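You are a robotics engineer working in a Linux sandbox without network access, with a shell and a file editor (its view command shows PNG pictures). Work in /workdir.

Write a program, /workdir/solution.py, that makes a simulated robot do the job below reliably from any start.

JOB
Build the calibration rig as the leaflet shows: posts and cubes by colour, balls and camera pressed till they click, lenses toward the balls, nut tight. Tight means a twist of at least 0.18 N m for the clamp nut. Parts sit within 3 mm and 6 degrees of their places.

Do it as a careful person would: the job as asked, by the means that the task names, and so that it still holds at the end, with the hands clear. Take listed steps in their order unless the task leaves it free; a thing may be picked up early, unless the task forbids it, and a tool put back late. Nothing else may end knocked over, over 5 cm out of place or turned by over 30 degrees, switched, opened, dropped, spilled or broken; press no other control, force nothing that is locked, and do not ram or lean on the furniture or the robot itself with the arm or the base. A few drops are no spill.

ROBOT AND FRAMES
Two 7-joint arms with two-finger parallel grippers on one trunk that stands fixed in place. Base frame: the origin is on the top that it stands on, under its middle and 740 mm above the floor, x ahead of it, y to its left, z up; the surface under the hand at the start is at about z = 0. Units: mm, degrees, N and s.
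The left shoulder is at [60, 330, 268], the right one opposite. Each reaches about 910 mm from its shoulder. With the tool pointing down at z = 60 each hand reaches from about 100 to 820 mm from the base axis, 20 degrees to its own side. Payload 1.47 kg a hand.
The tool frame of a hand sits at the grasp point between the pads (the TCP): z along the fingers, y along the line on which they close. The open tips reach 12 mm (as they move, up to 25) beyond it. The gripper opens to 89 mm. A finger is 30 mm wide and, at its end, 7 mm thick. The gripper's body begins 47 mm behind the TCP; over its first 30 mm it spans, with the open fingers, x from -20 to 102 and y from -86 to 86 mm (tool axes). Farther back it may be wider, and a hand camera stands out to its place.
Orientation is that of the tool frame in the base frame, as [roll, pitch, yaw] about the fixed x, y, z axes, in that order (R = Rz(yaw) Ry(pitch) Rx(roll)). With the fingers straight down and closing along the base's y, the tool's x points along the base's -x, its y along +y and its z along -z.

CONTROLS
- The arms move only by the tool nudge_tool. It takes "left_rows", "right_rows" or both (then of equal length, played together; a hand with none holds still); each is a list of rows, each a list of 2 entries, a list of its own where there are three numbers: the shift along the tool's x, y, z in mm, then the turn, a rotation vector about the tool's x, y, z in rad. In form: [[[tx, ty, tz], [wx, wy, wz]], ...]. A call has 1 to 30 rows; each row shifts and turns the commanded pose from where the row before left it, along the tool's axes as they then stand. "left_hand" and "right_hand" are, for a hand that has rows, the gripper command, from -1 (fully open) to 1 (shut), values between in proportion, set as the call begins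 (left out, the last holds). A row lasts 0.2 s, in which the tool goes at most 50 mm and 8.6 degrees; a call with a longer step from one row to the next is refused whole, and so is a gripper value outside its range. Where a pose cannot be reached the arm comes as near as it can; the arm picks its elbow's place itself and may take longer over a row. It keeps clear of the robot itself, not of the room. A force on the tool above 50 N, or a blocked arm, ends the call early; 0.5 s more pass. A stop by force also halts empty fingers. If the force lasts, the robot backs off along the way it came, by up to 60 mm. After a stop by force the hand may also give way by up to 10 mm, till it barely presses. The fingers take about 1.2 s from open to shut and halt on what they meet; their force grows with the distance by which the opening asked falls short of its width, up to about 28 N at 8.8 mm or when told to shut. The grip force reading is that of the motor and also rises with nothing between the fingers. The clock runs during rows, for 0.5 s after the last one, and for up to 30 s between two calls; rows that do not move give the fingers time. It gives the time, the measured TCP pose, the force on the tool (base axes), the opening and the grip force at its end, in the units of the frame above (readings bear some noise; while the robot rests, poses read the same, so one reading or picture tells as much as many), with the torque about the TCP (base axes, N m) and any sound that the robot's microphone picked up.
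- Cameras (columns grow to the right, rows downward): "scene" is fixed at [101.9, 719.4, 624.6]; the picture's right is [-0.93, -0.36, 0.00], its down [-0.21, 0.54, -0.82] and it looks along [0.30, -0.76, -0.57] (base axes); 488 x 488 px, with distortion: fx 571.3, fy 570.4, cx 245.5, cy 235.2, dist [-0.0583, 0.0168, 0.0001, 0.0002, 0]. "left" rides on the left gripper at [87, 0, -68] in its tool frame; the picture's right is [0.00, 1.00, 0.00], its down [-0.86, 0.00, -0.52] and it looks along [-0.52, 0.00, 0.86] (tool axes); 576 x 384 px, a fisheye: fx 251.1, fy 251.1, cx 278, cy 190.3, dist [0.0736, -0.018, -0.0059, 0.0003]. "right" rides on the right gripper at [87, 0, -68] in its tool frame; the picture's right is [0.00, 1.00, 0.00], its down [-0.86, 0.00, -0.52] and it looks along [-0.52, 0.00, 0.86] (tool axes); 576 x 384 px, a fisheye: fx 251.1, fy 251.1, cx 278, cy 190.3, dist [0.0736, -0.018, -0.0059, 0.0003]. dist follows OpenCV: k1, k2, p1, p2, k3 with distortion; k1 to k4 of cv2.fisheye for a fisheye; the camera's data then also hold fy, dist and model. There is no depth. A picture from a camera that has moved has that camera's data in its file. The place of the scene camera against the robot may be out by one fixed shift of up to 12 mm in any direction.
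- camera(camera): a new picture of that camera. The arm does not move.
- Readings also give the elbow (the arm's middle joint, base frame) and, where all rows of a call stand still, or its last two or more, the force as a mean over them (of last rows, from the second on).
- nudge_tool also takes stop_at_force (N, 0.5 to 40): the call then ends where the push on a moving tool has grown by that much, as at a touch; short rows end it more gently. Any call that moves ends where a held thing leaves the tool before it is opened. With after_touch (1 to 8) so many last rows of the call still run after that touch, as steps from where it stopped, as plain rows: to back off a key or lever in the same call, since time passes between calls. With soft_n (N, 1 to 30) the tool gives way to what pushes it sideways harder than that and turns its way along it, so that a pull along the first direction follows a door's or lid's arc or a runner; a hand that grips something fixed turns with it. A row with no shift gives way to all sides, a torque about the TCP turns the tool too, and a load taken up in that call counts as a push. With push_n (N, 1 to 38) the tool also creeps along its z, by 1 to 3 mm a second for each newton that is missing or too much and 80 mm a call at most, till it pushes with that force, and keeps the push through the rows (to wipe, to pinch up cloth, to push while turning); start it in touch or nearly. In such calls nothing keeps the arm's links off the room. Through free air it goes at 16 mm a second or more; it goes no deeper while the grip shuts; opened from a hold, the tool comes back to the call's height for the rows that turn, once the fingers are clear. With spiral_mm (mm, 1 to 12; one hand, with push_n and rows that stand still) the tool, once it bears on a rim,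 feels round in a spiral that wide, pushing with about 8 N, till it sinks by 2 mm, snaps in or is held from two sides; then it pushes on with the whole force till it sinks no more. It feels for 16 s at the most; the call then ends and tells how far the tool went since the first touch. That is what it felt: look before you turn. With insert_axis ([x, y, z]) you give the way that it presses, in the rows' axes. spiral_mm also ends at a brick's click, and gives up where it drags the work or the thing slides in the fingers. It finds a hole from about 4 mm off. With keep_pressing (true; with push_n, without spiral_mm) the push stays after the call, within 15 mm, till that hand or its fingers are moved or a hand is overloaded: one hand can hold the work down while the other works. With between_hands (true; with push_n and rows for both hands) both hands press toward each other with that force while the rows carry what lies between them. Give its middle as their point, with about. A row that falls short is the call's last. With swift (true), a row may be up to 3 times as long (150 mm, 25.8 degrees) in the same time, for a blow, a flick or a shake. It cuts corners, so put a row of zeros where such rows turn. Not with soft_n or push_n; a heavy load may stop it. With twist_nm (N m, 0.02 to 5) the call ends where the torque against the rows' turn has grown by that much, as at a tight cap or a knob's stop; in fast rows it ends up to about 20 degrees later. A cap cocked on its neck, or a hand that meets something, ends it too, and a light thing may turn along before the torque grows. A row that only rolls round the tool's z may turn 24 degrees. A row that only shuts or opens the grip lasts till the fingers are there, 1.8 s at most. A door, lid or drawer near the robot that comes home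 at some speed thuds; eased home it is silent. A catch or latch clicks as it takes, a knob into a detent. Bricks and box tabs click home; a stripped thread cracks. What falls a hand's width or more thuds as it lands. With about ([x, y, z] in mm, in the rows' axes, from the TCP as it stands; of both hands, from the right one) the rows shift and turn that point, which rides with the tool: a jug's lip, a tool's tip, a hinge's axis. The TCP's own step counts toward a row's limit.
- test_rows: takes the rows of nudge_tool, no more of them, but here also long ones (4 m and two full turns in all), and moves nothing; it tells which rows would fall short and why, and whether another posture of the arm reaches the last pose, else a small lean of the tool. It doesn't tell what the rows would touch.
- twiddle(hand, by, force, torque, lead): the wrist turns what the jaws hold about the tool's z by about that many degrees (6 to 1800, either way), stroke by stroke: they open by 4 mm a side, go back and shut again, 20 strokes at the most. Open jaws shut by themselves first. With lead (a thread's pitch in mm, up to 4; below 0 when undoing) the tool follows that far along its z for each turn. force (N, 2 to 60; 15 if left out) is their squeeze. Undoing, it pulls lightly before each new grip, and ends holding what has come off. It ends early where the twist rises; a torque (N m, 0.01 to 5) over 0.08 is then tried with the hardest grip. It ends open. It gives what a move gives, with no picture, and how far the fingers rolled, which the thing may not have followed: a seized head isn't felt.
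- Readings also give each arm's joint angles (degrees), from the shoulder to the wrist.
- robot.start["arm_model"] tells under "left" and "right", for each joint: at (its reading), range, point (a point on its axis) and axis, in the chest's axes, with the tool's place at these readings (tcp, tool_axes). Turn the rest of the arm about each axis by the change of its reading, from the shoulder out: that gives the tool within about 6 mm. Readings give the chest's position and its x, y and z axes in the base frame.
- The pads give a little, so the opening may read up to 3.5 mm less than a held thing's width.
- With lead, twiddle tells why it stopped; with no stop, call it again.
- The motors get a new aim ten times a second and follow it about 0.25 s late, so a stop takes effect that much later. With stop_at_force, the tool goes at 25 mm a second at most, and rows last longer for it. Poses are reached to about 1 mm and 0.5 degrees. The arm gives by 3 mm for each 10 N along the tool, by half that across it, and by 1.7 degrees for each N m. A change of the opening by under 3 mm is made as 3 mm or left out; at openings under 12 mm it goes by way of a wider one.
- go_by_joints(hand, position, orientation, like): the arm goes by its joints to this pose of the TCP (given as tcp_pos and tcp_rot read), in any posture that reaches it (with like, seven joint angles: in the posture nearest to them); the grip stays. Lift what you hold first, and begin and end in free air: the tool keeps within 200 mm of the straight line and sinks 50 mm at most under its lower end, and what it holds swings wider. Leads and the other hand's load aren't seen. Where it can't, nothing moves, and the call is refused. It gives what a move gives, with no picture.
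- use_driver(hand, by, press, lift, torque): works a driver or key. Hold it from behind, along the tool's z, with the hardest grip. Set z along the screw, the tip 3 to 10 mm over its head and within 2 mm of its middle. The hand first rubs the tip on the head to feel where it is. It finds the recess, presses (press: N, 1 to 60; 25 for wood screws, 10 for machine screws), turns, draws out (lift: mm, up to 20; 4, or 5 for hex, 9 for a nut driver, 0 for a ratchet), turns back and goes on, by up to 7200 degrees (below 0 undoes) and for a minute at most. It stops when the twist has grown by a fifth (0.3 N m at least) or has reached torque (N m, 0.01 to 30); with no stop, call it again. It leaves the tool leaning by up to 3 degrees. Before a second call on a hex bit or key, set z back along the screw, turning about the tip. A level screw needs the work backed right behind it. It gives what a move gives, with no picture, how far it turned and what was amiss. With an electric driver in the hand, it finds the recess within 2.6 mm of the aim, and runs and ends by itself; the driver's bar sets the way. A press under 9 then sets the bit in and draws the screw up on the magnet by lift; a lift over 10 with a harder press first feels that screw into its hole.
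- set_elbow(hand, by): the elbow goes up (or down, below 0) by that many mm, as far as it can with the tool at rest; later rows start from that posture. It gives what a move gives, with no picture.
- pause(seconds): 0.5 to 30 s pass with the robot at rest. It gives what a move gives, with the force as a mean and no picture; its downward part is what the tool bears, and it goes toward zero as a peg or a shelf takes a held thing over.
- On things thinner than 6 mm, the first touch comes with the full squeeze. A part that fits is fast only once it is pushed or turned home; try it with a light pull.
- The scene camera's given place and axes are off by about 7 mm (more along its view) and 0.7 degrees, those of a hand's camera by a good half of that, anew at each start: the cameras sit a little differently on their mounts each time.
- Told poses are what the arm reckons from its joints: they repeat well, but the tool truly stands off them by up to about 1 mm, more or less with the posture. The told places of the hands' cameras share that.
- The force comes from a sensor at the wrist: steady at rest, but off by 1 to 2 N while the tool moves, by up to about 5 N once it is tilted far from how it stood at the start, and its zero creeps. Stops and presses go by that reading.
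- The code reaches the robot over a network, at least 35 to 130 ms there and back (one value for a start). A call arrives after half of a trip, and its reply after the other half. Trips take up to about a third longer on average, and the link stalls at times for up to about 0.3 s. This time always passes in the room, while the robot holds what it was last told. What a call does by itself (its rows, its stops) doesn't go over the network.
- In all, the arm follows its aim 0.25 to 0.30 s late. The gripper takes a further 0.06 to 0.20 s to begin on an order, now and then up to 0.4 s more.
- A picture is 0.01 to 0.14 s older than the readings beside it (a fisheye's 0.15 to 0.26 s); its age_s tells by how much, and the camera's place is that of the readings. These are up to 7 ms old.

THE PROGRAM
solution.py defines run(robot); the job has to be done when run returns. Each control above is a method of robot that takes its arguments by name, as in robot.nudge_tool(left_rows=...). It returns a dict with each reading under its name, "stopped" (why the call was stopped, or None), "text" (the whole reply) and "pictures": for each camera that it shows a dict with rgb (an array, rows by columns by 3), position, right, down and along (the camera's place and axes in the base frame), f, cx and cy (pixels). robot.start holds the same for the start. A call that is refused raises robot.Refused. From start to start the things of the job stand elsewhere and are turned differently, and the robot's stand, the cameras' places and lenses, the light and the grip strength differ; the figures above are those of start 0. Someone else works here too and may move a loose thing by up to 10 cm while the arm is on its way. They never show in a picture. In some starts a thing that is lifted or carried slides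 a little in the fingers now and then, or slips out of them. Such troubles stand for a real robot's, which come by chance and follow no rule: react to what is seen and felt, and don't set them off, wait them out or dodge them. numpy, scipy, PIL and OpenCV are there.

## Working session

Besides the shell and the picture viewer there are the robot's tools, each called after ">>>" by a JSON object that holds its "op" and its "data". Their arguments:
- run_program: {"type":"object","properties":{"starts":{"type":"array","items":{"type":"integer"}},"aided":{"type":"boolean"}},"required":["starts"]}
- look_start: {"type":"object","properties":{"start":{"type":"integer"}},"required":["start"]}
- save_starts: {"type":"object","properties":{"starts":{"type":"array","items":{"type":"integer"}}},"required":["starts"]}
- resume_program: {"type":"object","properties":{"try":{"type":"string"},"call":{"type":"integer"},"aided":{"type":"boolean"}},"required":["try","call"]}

Start 0 reads:
time: 0.0
left_tcp_pos: [387.9, 55.7, 295.8]
left_tcp_rot: [180.0, 0.0, -179.9]
left_contact_force: [0.0, 0.0, 0.0]
left_moment: [0.0, 0.0, 0.0]
left_width: 88.9
left_grasp_force: 0.0
left_joint angles: [32.5, -10.0, 6.8, 116.5, 1.3, 73.5, -141.1]
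left_elbow: [57.0, 325.0, 566.0]
right_tcp_pos: [439.4, -466.8, 263.4]
right_tcp_rot: [-179.9, 0.0, -179.9]
right_contact_force: [0.0, 0.0, 0.0]
right_moment: [0.0, 0.0, 0.0]
right_width: 88.9
right_grasp_force: 0.0
right_joint angles: [-74.5, -22.0, 47.9, 125.2, 17.0, 70.7, 145.4]
right_elbow: [77.1, -244.9, 553.0]
chest position: [-0.1, -0.2, 268.0]
chest axes: [[1.0, 0.0004, 0.0], [-0.0004, 1.0, 0.0], [0.0, 0.0, 1.0]]
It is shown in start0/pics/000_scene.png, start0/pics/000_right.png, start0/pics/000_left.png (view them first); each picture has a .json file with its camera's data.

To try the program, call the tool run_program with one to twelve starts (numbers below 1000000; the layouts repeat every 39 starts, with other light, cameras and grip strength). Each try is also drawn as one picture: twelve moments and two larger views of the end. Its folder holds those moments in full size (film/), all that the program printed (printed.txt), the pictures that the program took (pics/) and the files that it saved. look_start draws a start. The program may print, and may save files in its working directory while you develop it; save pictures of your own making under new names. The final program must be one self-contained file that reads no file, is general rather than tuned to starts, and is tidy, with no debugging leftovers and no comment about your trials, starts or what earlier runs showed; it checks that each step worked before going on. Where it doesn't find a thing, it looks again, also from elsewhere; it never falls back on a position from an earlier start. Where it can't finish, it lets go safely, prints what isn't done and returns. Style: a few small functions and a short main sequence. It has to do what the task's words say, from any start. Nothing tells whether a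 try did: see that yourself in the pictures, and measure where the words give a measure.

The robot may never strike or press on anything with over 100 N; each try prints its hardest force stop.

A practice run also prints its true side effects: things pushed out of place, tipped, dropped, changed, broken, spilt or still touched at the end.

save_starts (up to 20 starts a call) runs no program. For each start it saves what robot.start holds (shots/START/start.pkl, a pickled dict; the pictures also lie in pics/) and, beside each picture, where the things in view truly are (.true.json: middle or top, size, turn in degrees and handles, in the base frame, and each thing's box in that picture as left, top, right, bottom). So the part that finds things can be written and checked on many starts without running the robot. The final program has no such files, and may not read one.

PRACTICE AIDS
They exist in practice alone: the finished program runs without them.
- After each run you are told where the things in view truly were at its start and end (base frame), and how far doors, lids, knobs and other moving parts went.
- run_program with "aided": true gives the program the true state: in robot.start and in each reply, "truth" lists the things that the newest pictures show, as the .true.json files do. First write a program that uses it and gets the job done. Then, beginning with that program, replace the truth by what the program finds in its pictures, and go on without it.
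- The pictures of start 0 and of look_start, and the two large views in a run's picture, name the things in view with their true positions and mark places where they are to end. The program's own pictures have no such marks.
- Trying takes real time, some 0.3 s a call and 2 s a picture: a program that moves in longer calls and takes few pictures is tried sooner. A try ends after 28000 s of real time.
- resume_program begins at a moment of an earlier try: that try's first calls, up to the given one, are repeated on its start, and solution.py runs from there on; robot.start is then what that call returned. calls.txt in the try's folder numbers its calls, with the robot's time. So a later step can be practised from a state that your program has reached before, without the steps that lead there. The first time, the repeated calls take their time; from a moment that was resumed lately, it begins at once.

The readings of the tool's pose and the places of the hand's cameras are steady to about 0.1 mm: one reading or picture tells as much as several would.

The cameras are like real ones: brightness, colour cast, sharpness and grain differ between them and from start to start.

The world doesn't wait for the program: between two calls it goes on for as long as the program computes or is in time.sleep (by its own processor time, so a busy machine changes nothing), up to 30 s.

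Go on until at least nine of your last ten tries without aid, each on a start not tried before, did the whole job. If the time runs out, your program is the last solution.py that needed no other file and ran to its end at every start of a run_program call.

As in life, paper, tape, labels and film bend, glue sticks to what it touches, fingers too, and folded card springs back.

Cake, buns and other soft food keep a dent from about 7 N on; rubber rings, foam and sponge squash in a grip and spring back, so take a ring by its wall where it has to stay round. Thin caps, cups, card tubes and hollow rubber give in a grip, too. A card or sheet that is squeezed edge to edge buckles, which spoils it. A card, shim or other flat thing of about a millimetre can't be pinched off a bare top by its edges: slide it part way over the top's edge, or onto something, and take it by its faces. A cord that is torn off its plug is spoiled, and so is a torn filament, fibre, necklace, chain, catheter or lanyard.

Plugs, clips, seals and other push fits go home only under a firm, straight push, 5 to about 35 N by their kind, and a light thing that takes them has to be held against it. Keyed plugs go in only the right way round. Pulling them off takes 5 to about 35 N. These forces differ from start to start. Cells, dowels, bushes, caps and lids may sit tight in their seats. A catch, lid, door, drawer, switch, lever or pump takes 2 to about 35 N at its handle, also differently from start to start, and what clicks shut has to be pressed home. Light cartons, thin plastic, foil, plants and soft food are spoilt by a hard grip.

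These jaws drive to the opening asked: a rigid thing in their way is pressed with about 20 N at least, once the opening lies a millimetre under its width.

```bash
cd /workdir; ls -laR . | head -50; cat start0/pics/*.json; nproc; free -g
```

```text
.:
total 16
drwxr-xr-x  4 agent agent 4096 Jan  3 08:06 .
drwxr-xr-x 22 root  root  4096 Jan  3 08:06 ..
drwxr-xr-x  2 agent agent 4096 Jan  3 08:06 pics
drwxr-xr-x  3 agent agent 4096 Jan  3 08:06 start0

./pics:
total 8
drwxr-xr-x 2 agent agent 4096 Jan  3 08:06 .
drwxr-xr-x 4 agent agent 4096 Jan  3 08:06 ..

./start0:
total 12
drwxr-xr-x 3 agent agent 4096 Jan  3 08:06 .
drwxr-xr-x 4 agent agent 4096 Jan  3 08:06 ..
drwxr-xr-x 2 agent agent 4096 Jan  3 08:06 pics

./start0/pics:
total 924
drwxr-xr-x 2 agent agent   4096 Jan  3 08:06 .
drwxr-xr-x 3 agent agent   4096 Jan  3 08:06 ..
-rw-r--r-- 1 agent agent    266 Jan  1  1970 000_left.json
-rw-r--r-- 1 agent agent 314509 Jan  1  1970 000_left.png
-rw-r--r-- 1 agent agent    271 Jan  1  1970 000_right.json
-rw-r--r-- 1 agent agent 289761 Jan  1  1970 000_right.png
-rw-r--r-- 1 agent agent    274 Jan  1  1970 000_scene.json
-rw-r--r-- 1 agent agent 316843 Jan  1  1970 000_scene.png
{"position": [301.6, 55.4, 363.7], "right": [-0.002, 1.0, -0.001], "down": [0.8563, 0.0022, 0.5165], "along": [0.5165, 0.0002, -0.8563], "f": 251.1, "cx": 278.0, "cy": 190.3, "fy": 251.1, "dist": [0.0736, -0.018, -0.0059, 0.0003], "model": "fisheye", "age_s": 0.179}{"position": [351.5, -467.2, 331.4], "right": [-0.0028, 1.0, -0.0028], "down": [0.8564, 0.0039, 0.5163], "along": [0.5163, -0.0009, -0.8564], "f": 251.1, "cx": 278.0, "cy": 190.3, "fy": 251.1, "dist": [0.0736, -0.018, -0.0059, 0.0003], "model": "fisheye", "age_s": 0.212}{"position": [101.9, 719.4, 624.6], "right": [-0.9324, -0.3613, 0.0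], "down": [-0.2075, 0.5355, -0.8186], "along": [0.2958, -0.7633, -0.5743], "f": 571.3, "cx": 245.5, "cy": 235.2, "fy": 570.4, "dist": [-0.0583, 0.0168, 0.0001, 0.0002, 0], "model": "radial", "age_s": 0.086}2
               total        used        free      shared  buff/cache   available
Mem:               3           0           3           0           0           3
Swap:              0           0           0
```

View /workdir/start0/pics/000_scene.png

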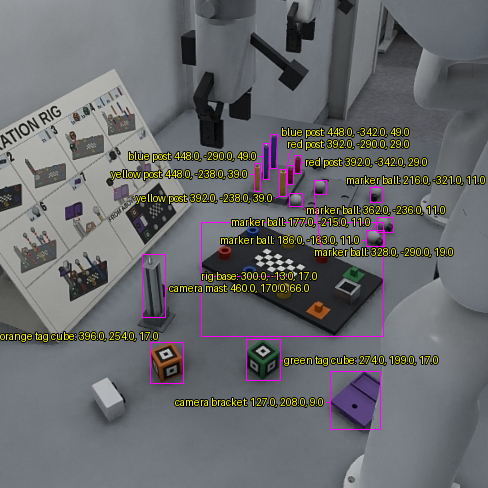

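View /workdir/start0/pics/000_right.png

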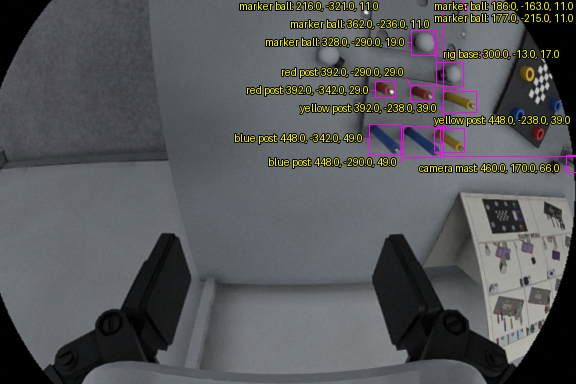

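View /workdir/start0/pics/000_left.png

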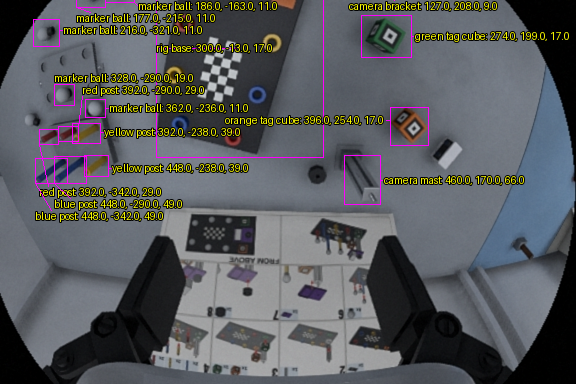

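>>> {"op": "save_starts", "data": {"starts": [0,1,2,3,4,5,6,7,8,9,10,11,12,13,14,15,16,17,18,19]}}

```text
shots/0: start.pkl, pics/000_scene.true.json, pics/000_right.true.json, pics/000_left.true.json
shots/1: start.pkl, pics/000_scene.true.json, pics/000_right.true.json, pics/000_left.true.json
shots/2: start.pkl, pics/000_scene.true.json, pics/000_right.true.json, pics/000_left.true.json
shots/3: start.pkl, pics/000_scene.true.json, pics/000_right.true.json, pics/000_left.true.json
shots/4: start.pkl, pics/000_scene.true.json, pics/000_right.true.json, pics/000_left.true.json
shots/5: start.pkl, pics/000_scene.true.json, pics/000_right.true.json, pics/000_left.true.json
shots/6: start.pkl, pics/000_scene.true.json, pics/000_right.true.json, pics/000_left.true.json
shots/7: start.pkl, pics/000_scene.true.json, pics/000_right.true.json, pics/000_left.true.json
shots/8: start.pkl, pics/000_scene.true.json, pics/000_right.true.json, pics/000_left.true.json
shots/9: start.pkl, pics/000_scene.true.json, pics/000_right.true.json, pics/000_left.true.json
shots/10: start.pkl, pics/000_scene.true.json, pics/000_right.true.json, pics/000_left.true.json
shots/11: start.pkl, pics/000_scene.true.json, pics/000_right.true.json, pics/000_left.true.json
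shots/12: start.pkl, pics/000_scene.true.json, pics/000_right.true.json, pics/000_left.true.json
shots/13: start.pkl, pics/000_scene.true.json, pics/000_right.true.json, pics/000_left.true.json
shots/14: start.pkl, pics/000_scene.true.json, pics/000_right.true.json, pics/000_left.true.json
shots/15: start.pkl, pics/000_scene.true.json, pics/000_right.true.json, pics/000_left.true.json
shots/16: start.pkl, pics/000_scene.true.json, pics/000_right.true.json, pics/000_left.true.json
shots/17: start.pkl, pics/000_scene.true.json, pics/000_right.true.json, pics/000_left.true.json
shots/18: start.pkl, pics/000_scene.true.json, pics/000_right.true.json, pics/000_left.true.json
shots/19: start.pkl, pics/000_scene.true.json, pics/000_right.true.json, pics/000_left.true.json
```

>>> {"op": "look_start", "data": {"start": 1}}

```text
time: 0.0
left_tcp_pos: [383.7, 77.1, 286.1]
left_tcp_rot: [-179.9, 0.0, 179.9]
left_contact_force: [0.0, 0.0, 0.0]
left_moment: [0.0, 0.0, 0.0]
left_width: 88.7
left_grasp_force: 0.0
left_joint angles: [46.6, -13.3, -7.8, 121.2, -1.8, 71.9, -140.5]
left_elbow: [54.0, 346.8, 565.0]
right_tcp_pos: [548.9, -353.5, 267.7]
right_tcp_rot: [-180.0, 0.0, 179.9]
right_contact_force: [0.0, 0.0, 0.0]
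right_moment: [0.0, 0.0, 0.0]
right_width: 88.7
right_grasp_force: 0.0
right_joint angles: [100.5, -34.0, -85.6, 105.5, -34.5, 79.7, -157.0]
right_elbow: [141.0, -477.9, 513.0]
chest position: [0.2, 0.0, 267.8]
chest axes: [[1.0, 0.0, 0.0], [0.0, 1.0, 0.0], [0.0, 0.0, 1.0]]
pictures: runs/002_start1/pics/000_scene.png, runs/002_start1/pics/000_right.png, runs/002_start1/pics/000_left.png
```

```bash
cd /workdir; ls -R shots/0; cat shots/0/pics/000_scene.true.json; echo; cat shots/0/pics/000_left.true.json; echo; python3 -c "
import pickle
d=pickle.load(open('shots/0/start.pkl','rb'))
for k,v in d.items():
    if k!='pictures': print(k,v)
for k,v in d['pictures'].items(): print(k,{a:b for a,b in v.items() if a!='rgb'})
"; python3 -c "import cv2,scipy,numpy;print(cv2.__version__,scipy.__version__,numpy.__version__)"; pip list 2>/dev/null
```

```text
shots/0:
pics
start.pkl

shots/0/pics:
000_left.json
000_left.png
000_left.true.json
000_right.json
000_right.png
000_right.true.json
000_scene.json
000_scene.png
000_scene.true.json
{"time_s": 0.0, "things": [{"name": "rig base", "centre": [300.0, -13.0, 17.0], "size": [270.0, 160.0, 34.0], "yaw": -16.0, "tilt": 0, "foot_top_z": [0.0, 34.0], "box": [201, 222, 383, 336]}, {"name": "red post", "centre": [392.0, -342.0, 29.0], "size": [12.0, 12.0, 52.0], "yaw": -90.0, "tilt": 0, "foot_top_z": [3.0, 55.0], "box": [294, 155, 301, 173]}, {"name": "yellow post", "centre": [392.0, -238.0, 39.0], "size": [12.0, 12.0, 72.0], "yaw": -90.0, "tilt": 0, "foot_top_z": [3.0, 75.0], "box": [279, 169, 286, 196]}, {"name": "blue post", "centre": [448.0, -290.0, 49.0], "size": [12.0, 12.0, 92.0], "yaw": -90.0, "tilt": 0, "foot_top_z": [3.0, 95.0], "box": [263, 143, 269, 179]}, {"name": "red post", "centre": [392.0, -290.0, 29.0], "size": [12.0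, 12.0, 52.0], "yaw": -90.0, "tilt": 0, "foot_top_z": [3.0, 55.0], "box": [287, 165, 293, 184]}, {"name": "blue post", "centre": [448.0, -342.0, 49.0], "size": [12.0, 12.0, 92.0], "yaw": -90.0, "tilt": 0, "foot_top_z": [3.0, 95.0], "box": [270, 134, 277, 168]}, {"name": "yellow post", "centre": [448.0, -238.0, 39.0], "size": [12.0, 12.0, 72.0], "yaw": -90.0, "tilt": 0, "foot_top_z": [3.0, 75.0], "box": [254, 163, 260, 191]}, {"name": "green tag cube", "centre": [274.0, 199.0, 17.0], "size": [34.0, 34.0, 34.0], "yaw": -115.0, "tilt": 0, "foot_top_z": [0.0, 34.0], "box": [246, 339, 280, 380]}, {"name": "orange tag cube", "centre": [396.0, 254.0, 17.0], "size": [34.0, 34.0, 34.0], "yaw": -39.0, "tilt": 0, "foot_top_z": [0.0, 34.0], "box": [150, 342, 183, 383]}, {"name": "camera mast", "centre": [460.0, 170.0, 66.0], "size": [20.0, 20.0, 126.0], "yaw": -90.0, "tilt": 0, "foot_top_z": [3.0, 129.0], "box": [142, 254, 165, 317]}, {"name": "camera bracket", "centre": [127.0, 208.0, 9.0], "size": [74.0, 56.0, 18.0], "yaw": -114.0, "tilt": 0, "foot_top_z": [0.0, 18.0], "box": [330, 371, 380, 429]}, {"name": "marker ball", "centre": [186.0, -163.0, 11.0], "size": [25.0, 24.0, 32.0], "yaw": 66.0, "tilt": 77, "foot_top_z": [-4.0, 26.0], "box": [366, 230, 384, 246]}, {"name": "marker ball", "centre": [177.0, -215.0, 11.0], "size": [25.0, 24.0, 32.0], "yaw": 77.0, "tilt": 77, "foot_top_z": [-4.0, 26.0], "box": [377, 217, 393, 232]}, {"name": "marker ball", "centre": [216.0, -321.0, 11.0], "size": [25.0, 24.0, 32.0], "yaw": 2.0, "tilt": 77, "foot_top_z": [-4.0, 26.0], "box": [370, 187, 382, 202]}, {"name": "marker ball", "centre": [362.0, -236.0, 11.0], "size": [25.0, 24.0, 32.0], "yaw": -21.0, "tilt": 76, "foot_top_z": [-8.0, 30.0], "box": [289, 193, 302, 206]}, {"name": "marker ball",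 "centre": [328.0, -290.0, 19.0], "size": [25.0, 24.0, 32.0], "yaw": -90.0, "tilt": 0, "foot_top_z": [3.0, 35.0], "box": [314, 180, 326, 194]}]}
{"time_s": 0.0, "things": [{"name": "rig base", "centre": [300.0, -13.0, 17.0], "size": [270.0, 160.0, 34.0], "yaw": -16.0, "tilt": 0, "foot_top_z": [0.0, 34.0], "box": [156, -61, 323, 157]}, {"name": "red post", "centre": [392.0, -342.0, 29.0], "size": [12.0, 12.0, 52.0], "yaw": -90.0, "tilt": 0, "foot_top_z": [3.0, 55.0], "box": [39, 129, 58, 144]}, {"name": "yellow post", "centre": [392.0, -238.0, 39.0], "size": [12.0, 12.0, 72.0], "yaw": -90.0, "tilt": 0, "foot_top_z": [3.0, 75.0], "box": [72, 123, 100, 143]}, {"name": "blue post", "centre": [448.0, -290.0, 49.0], "size": [12.0, 12.0, 92.0], "yaw": -90.0, "tilt": 0, "foot_top_z": [3.0, 95.0], "box": [54, 156, 86, 183]}, {"name": "red post", "centre": [392.0, -290.0, 29.0], "size": [12.0, 12.0, 52.0], "yaw": -90.0, "tilt": 0, "foot_top_z": [3.0, 55.0], "box": [58, 126, 78, 141]}, {"name": "blue post", "centre": [448.0, -342.0, 49.0], "size": [12.0, 12.0, 92.0], "yaw": -90.0, "tilt": 0, "foot_top_z": [3.0, 95.0], "box": [35, 158, 67, 183]}, {"name": "yellow post", "centre": [448.0, -238.0, 39.0], "size": [12.0, 12.0, 72.0], "yaw": -90.0, "tilt": 0, "foot_top_z": [3.0, 75.0], "box": [84, 155, 108, 176]}, {"name": "green tag cube", "centre": [274.0, 199.0, 17.0], "size": [34.0, 34.0, 34.0], "yaw": -115.0, "tilt": 0, "foot_top_z": [0.0, 34.0], "box": [361, 15, 411, 57]}, {"name": "orange tag cube", "centre": [396.0, 254.0, 17.0], "size": [34.0, 34.0, 34.0], "yaw": -39.0, "tilt": 0, "foot_top_z": [0.0, 34.0], "box": [390, 107, 428, 145]}, {"name": "camera mast", "centre": [460.0, 170.0, 66.0], "size": [20.0, 20.0, 126.0], "yaw": -90.0, "tilt": 0, "foot_top_z": [3.0, 129.0], "box":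 [344, 155, 380, 204]}, {"name": "camera bracket", "centre": [127.0, 208.0, 9.0], "size": [74.0, 56.0, 18.0], "yaw": -114.0, "tilt": 0, "foot_top_z": [0.0, 18.0], "box": [349, -95, 439, -23]}, {"name": "marker ball", "centre": [186.0, -163.0, 11.0], "size": [25.0, 24.0, 32.0], "yaw": 66.0, "tilt": 77, "foot_top_z": [-4.0, 26.0], "box": [105, -29, 134, 2]}, {"name": "marker ball", "centre": [177.0, -215.0, 11.0], "size": [25.0, 24.0, 32.0], "yaw": 77.0, "tilt": 77, "foot_top_z": [-4.0, 26.0], "box": [76, -26, 105, 7]}, {"name": "marker ball", "centre": [216.0, -321.0, 11.0], "size": [25.0, 24.0, 32.0], "yaw": 2.0, "tilt": 77, "foot_top_z": [-4.0, 26.0], "box": [33, 19, 59, 46]}, {"name": "marker ball", "centre": [362.0, -236.0, 11.0], "size": [25.0, 24.0, 32.0], "yaw": -21.0, "tilt": 76, "foot_top_z": [-8.0, 30.0], "box": [85, 99, 105, 117]}, {"name": "marker ball", "centre": [328.0, -290.0, 19.0], "size": [25.0, 24.0, 32.0], "yaw": -90.0, "tilt": 0, "foot_top_z": [3.0, 35.0], "box": [54, 84, 74, 105]}]}
stopped None
text time: 0.0
left_tcp_pos: [387.9, 55.7, 295.8]
left_tcp_rot: [180.0, 0.0, -179.9]
left_contact_force: [0.0, 0.0, 0.0]
left_moment: [0.0, 0.0, 0.0]
left_width: 88.9
left_grasp_force: 0.0
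left_joint angles: [32.5, -10.0, 6.8, 116.5, 1.3, 73.5, -141.1]
left_elbow: [57.0, 325.0, 566.0]
right_tcp_pos: [439.4, -466.8, 263.4]
right_tcp_rot: [-179.9, 0.0, -179.9]
right_contact_force: [0.0, 0.0, 0.0]
right_moment: [0.0, 0.0, 0.0]
right_width: 88.9
right_grasp_force: 0.0
right_joint angles: [-74.5, -22.0, 47.9, 125.2, 17.0, 70.7, 145.4]
right_elbow: [77.1, -244.9, 553.0]
chest position: [-0.1, -0.2, 268.0]
chest axes: [[1.0, 0.0004, 0.0], [-0.0004, 1.0, 0.0], [0.0, 0.0, 1.0]]
time 0.0
left_tcp_pos [387.9, 55.7, 295.8]
left_tcp_rot [180.0, 0.0, -179.9]
left_contact_force [0.0, 0.0, 0.0]
left_moment [0.0, 0.0, 0.0]
left_width 88.9
left_grasp_force 0.0
left_joint angles [32.5, -10.0, 6.8, 116.5, 1.3, 73.5, -141.1]
left_elbow [57.0, 325.0, 566.0]
right_tcp_pos [439.4, -466.8, 263.4]
right_tcp_rot [-179.9, 0.0, -179.9]
right_contact_force [0.0, 0.0, 0.0]
right_moment [0.0, 0.0, 0.0]
right_width 88.9
right_grasp_force 0.0
right_joint angles [-74.5, -22.0, 47.9, 125.2, 17.0, 70.7, 145.4]
right_elbow [77.1, -244.9, 553.0]
chest position [-0.1, -0.2, 268.0]
chest axes [[1.0, 0.0004, 0.0], [-0.0004, 1.0, 0.0], [0.0, 0.0, 1.0]]
arm_model {'left': {'at': [32.5, -10.03, 6.83, 116.46, 1.26, 73.49, -141.06], 'range': [[-175.0, 175.0], [-116.0, 118.0], [-175.0, 175.0], [-3.0, 181.0], [-175.0, 175.0], [-95.0, 178.0], [-175.0, 175.0]], 'point': [[60.0, 330.0, 0.0], [60.0, 330.0, 0.0], [17.0, 357.4, 288.6], [56.9, 324.6, 297.6], [328.6, 103.3, 274.6], [328.6, 103.3, 274.6], [387.8, 55.6, 177.6]], 'axis': [[0.0, 0.0, -1.0], [0.5373, 0.8434, 0.0], [0.1468, -0.0935, -0.9847], [0.6323, 0.7745, 0.0207], [-0.7464, 0.6018, 0.2841], [0.6276, 0.7785, -0.0003], [0.0001, 0.0003, 1.0]], 'slides': [False, False, False, False, False, False, False], 'tcp': [387.8, 55.6, 27.8], 'tool_axes': [[-1.0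, -0.0012, 0.0001], [-0.0012, 1.0, -0.0003], [-0.0001, -0.0003, -1.0]]}, 'right': {'at': [-74.48, -22.0, 47.91, 125.16, 17.02, 70.73, 145.4], 'range': [[-175.0, 175.0], [-116.0, 118.0], [-175.0, 175.0], [-3.0, 181.0], [-175.0, 175.0], [-95.0, 178.0], [-175.0, 175.0]], 'point': [[60.0, -330.0, 0.0], [60.0, -330.0, 0.0], [30.6, -224.2, 271.7], [76.9, -245.3, 284.9], [376.4, -423.5, 242.2], [376.4, -423.5, 242.2], [439.1, -466.7, 145.3]], 'axis': [[0.0, 0.0, 1.0], [0.9636, 0.2675, 0.0], [-0.1002, 0.3609, 0.9272], [0.4617, 0.8423, -0.278], [0.7782, -0.5351, -0.3287], [0.5661, 0.8243, -0.0016], [0.0002, -0.002, -1.0]], 'slides': [False, False, False, False, False, False, False], 'tcp': [439.1, -467.0, -4.5], 'tool_axes': [[-1.0, -0.0021, -0.0002], [-0.0021, 1.0, -0.002], [0.0002, -0.002, -1.0]]}}
scene {'position': array([101.9, 719.4, 624.6]), 'right': array([-0.9324, -0.3613,  0.    ]), 'down': array([-0.2075,  0.5355, -0.8186]), 'along': array([ 0.2958, -0.7633, -0.5743]), 'f': 571.3, 'cx': 245.5, 'cy': 235.2, 'fy': 570.4, 'dist': array([-0.0583,  0.0168,  0.0001,  0.0002,  0.    ]), 'model': 'radial', 'age_s': 0.086}
right {'position': array([ 351.5, -467.2,  331.4]), 'right': array([-0.0028,  1.    , -0.0028]), 'down': array([0.8564, 0.0039, 0.5163]), 'along': array([ 0.5163, -0.0009, -0.8564]), 'f': 251.1, 'cx': 278.0, 'cy': 190.3, 'fy': 251.1, 'dist': array([ 0.0736, -0.018 , -0.0059,  0.0003]), 'model': 'fisheye', 'age_s': 0.212}
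left {'position': array([301.6,  55.4, 363.7]), 'right': array([-0.002,  1.   , -0.001]), 'down': array([0.8563, 0.0022, 0.5165]), 'along': array([ 5.165e-01,  2.000e-04, -8.563e-01]), 'f': 251.1, 'cx': 278.0, 'cy': 190.3, 'fy': 251.1, 'dist': array([ 0.0736, -0.018 , -0.0059,  0.0003]), 'model': 'fisheye', 'age_s': 0.179}
4.12.0 1.16.1 2.3.5
```

```bash
cd /workdir; mkdir -p tmp; cat > mont.py <<'E'
import sys,cv2,numpy as np
def mont(files,out,cols=3,scale=1):
    ims=[cv2.imread(f) if isinstance(f,str) else f for f in files]
    ims=[cv2.resize(i,None,fx=scale,fy=scale,interpolation=cv2.INTER_CUBIC if scale>1 else cv2.INTER_AREA) for i in ims]
    h=max(i.shape[0] for i in ims);w=max(i.shape[1] for i in ims)
    rows=(len(ims)+cols-1)//cols
    M=np.zeros((rows*h,cols*w,3),np.uint8)
    for k,i in enumerate(ims):
        M[k//cols*h:k//cols*h+i.shape[0],k%cols*w:k%cols*w+i.shape[1]]=i
    cv2.imwrite(out,M)
if __name__=='__main__':
    mont(sys.argv[4:],sys.argv[1],int(sys.argv[2]),float(sys.argv[3]))
E
python3 mont.py tmp/a.png 3 1.2 shots/{0,1,2,3,4,5}/pics/000_scene.png; python3 mont.py tmp/b.png 3 1 shots/{0,1,2,3,4,5,6,7,8}/pics/000_left.png
```

```text
(no output)
```

View /workdir/tmp/a.png

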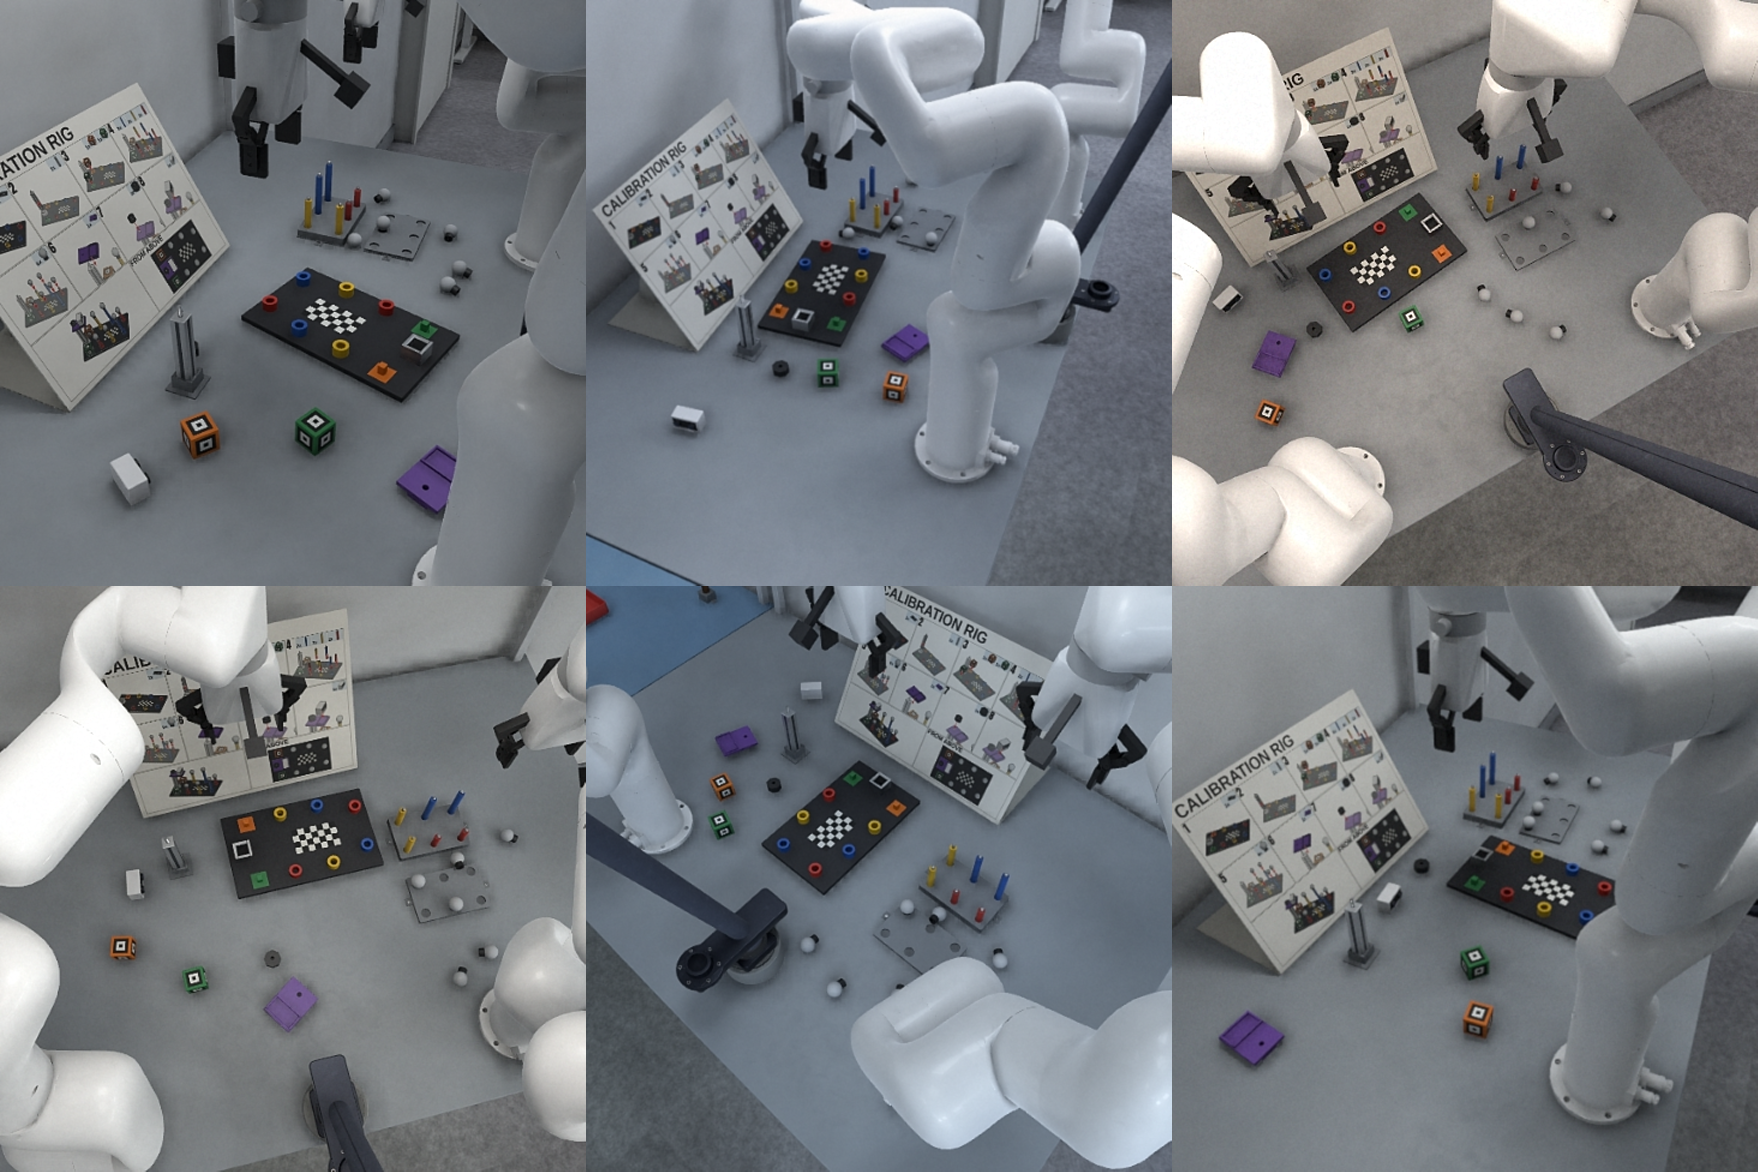

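View /workdir/tmp/b.png

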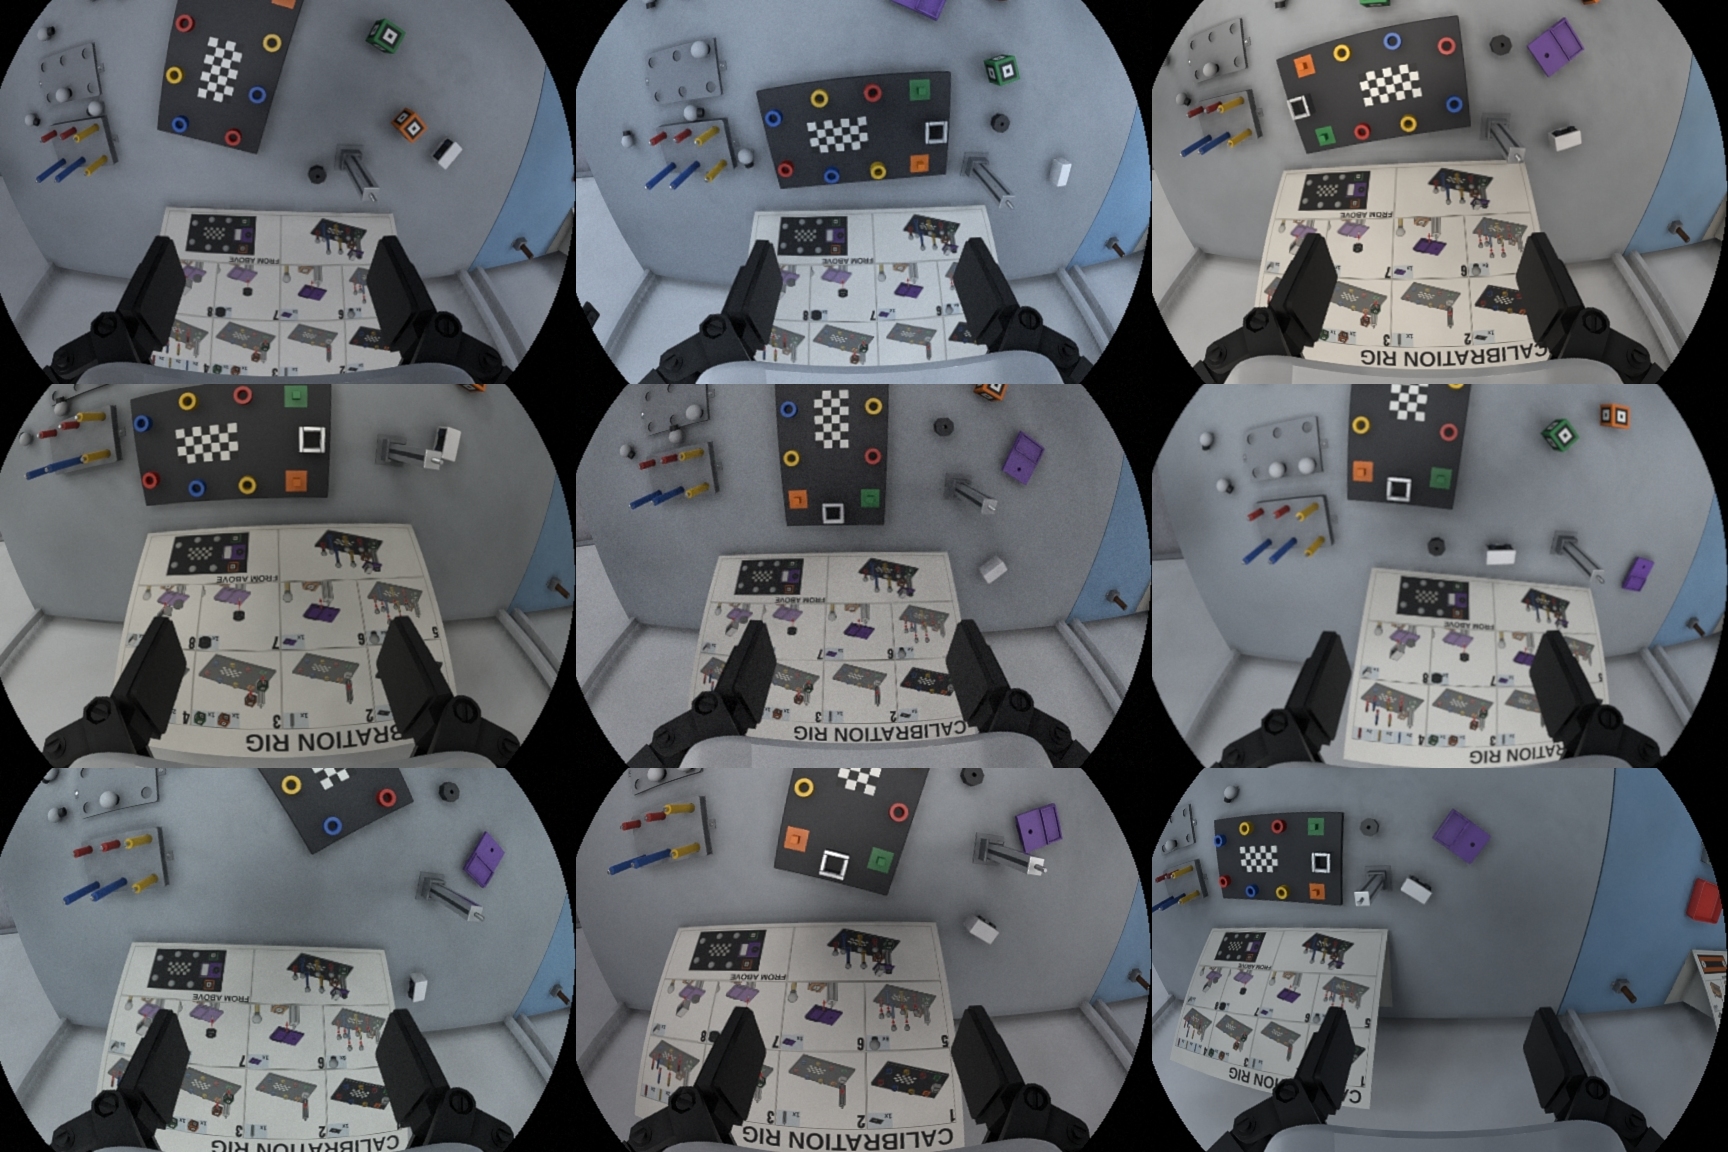

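>>> {"op": "save_starts", "data": {"starts": [20,21,22,23,24,25,26,27,28,29,30,31,32,33,34,35,36,37,38,39]}}

```text
shots/20: start.pkl, pics/000_scene.true.json, pics/000_right.true.json, pics/000_left.true.json
shots/21: start.pkl, pics/000_scene.true.json, pics/000_right.true.json, pics/000_left.true.json
shots/22: start.pkl, pics/000_scene.true.json, pics/000_right.true.json, pics/000_left.true.json
shots/23: start.pkl, pics/000_scene.true.json, pics/000_right.true.json, pics/000_left.true.json
shots/24: start.pkl, pics/000_scene.true.json, pics/000_right.true.json, pics/000_left.true.json
shots/25: start.pkl, pics/000_scene.true.json, pics/000_right.true.json, pics/000_left.true.json
shots/26: start.pkl, pics/000_scene.true.json, pics/000_right.true.json, pics/000_left.true.json
shots/27: start.pkl, pics/000_scene.true.json, pics/000_right.true.json, pics/000_left.true.json
shots/28: start.pkl, pics/000_scene.true.json, pics/000_right.true.json, pics/000_left.true.json
shots/29: start.pkl, pics/000_scene.true.json, pics/000_right.true.json, pics/000_left.true.json
shots/30: start.pkl, pics/000_scene.true.json, pics/000_right.true.json, pics/000_left.true.json
shots/31: start.pkl, pics/000_scene.true.json, pics/000_right.true.json, pics/000_left.true.json
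shots/32: start.pkl, pics/000_scene.true.json, pics/000_right.true.json, pics/000_left.true.json
shots/33: start.pkl, pics/000_scene.true.json, pics/000_right.true.json, pics/000_left.true.json
shots/34: start.pkl, pics/000_scene.true.json, pics/000_right.true.json, pics/000_left.true.json
shots/35: start.pkl, pics/000_scene.true.json, pics/000_right.true.json, pics/000_left.true.json
shots/36: start.pkl, pics/000_scene.true.json, pics/000_right.true.json, pics/000_left.true.json
shots/37: start.pkl, pics/000_scene.true.json, pics/000_right.true.json, pics/000_left.true.json
shots/38: start.pkl, pics/000_scene.true.json, pics/000_right.true.json, pics/000_left.true.json
shots/39: start.pkl, pics/000_scene.true.json, pics/000_right.true.json, pics/000_left.true.json
```

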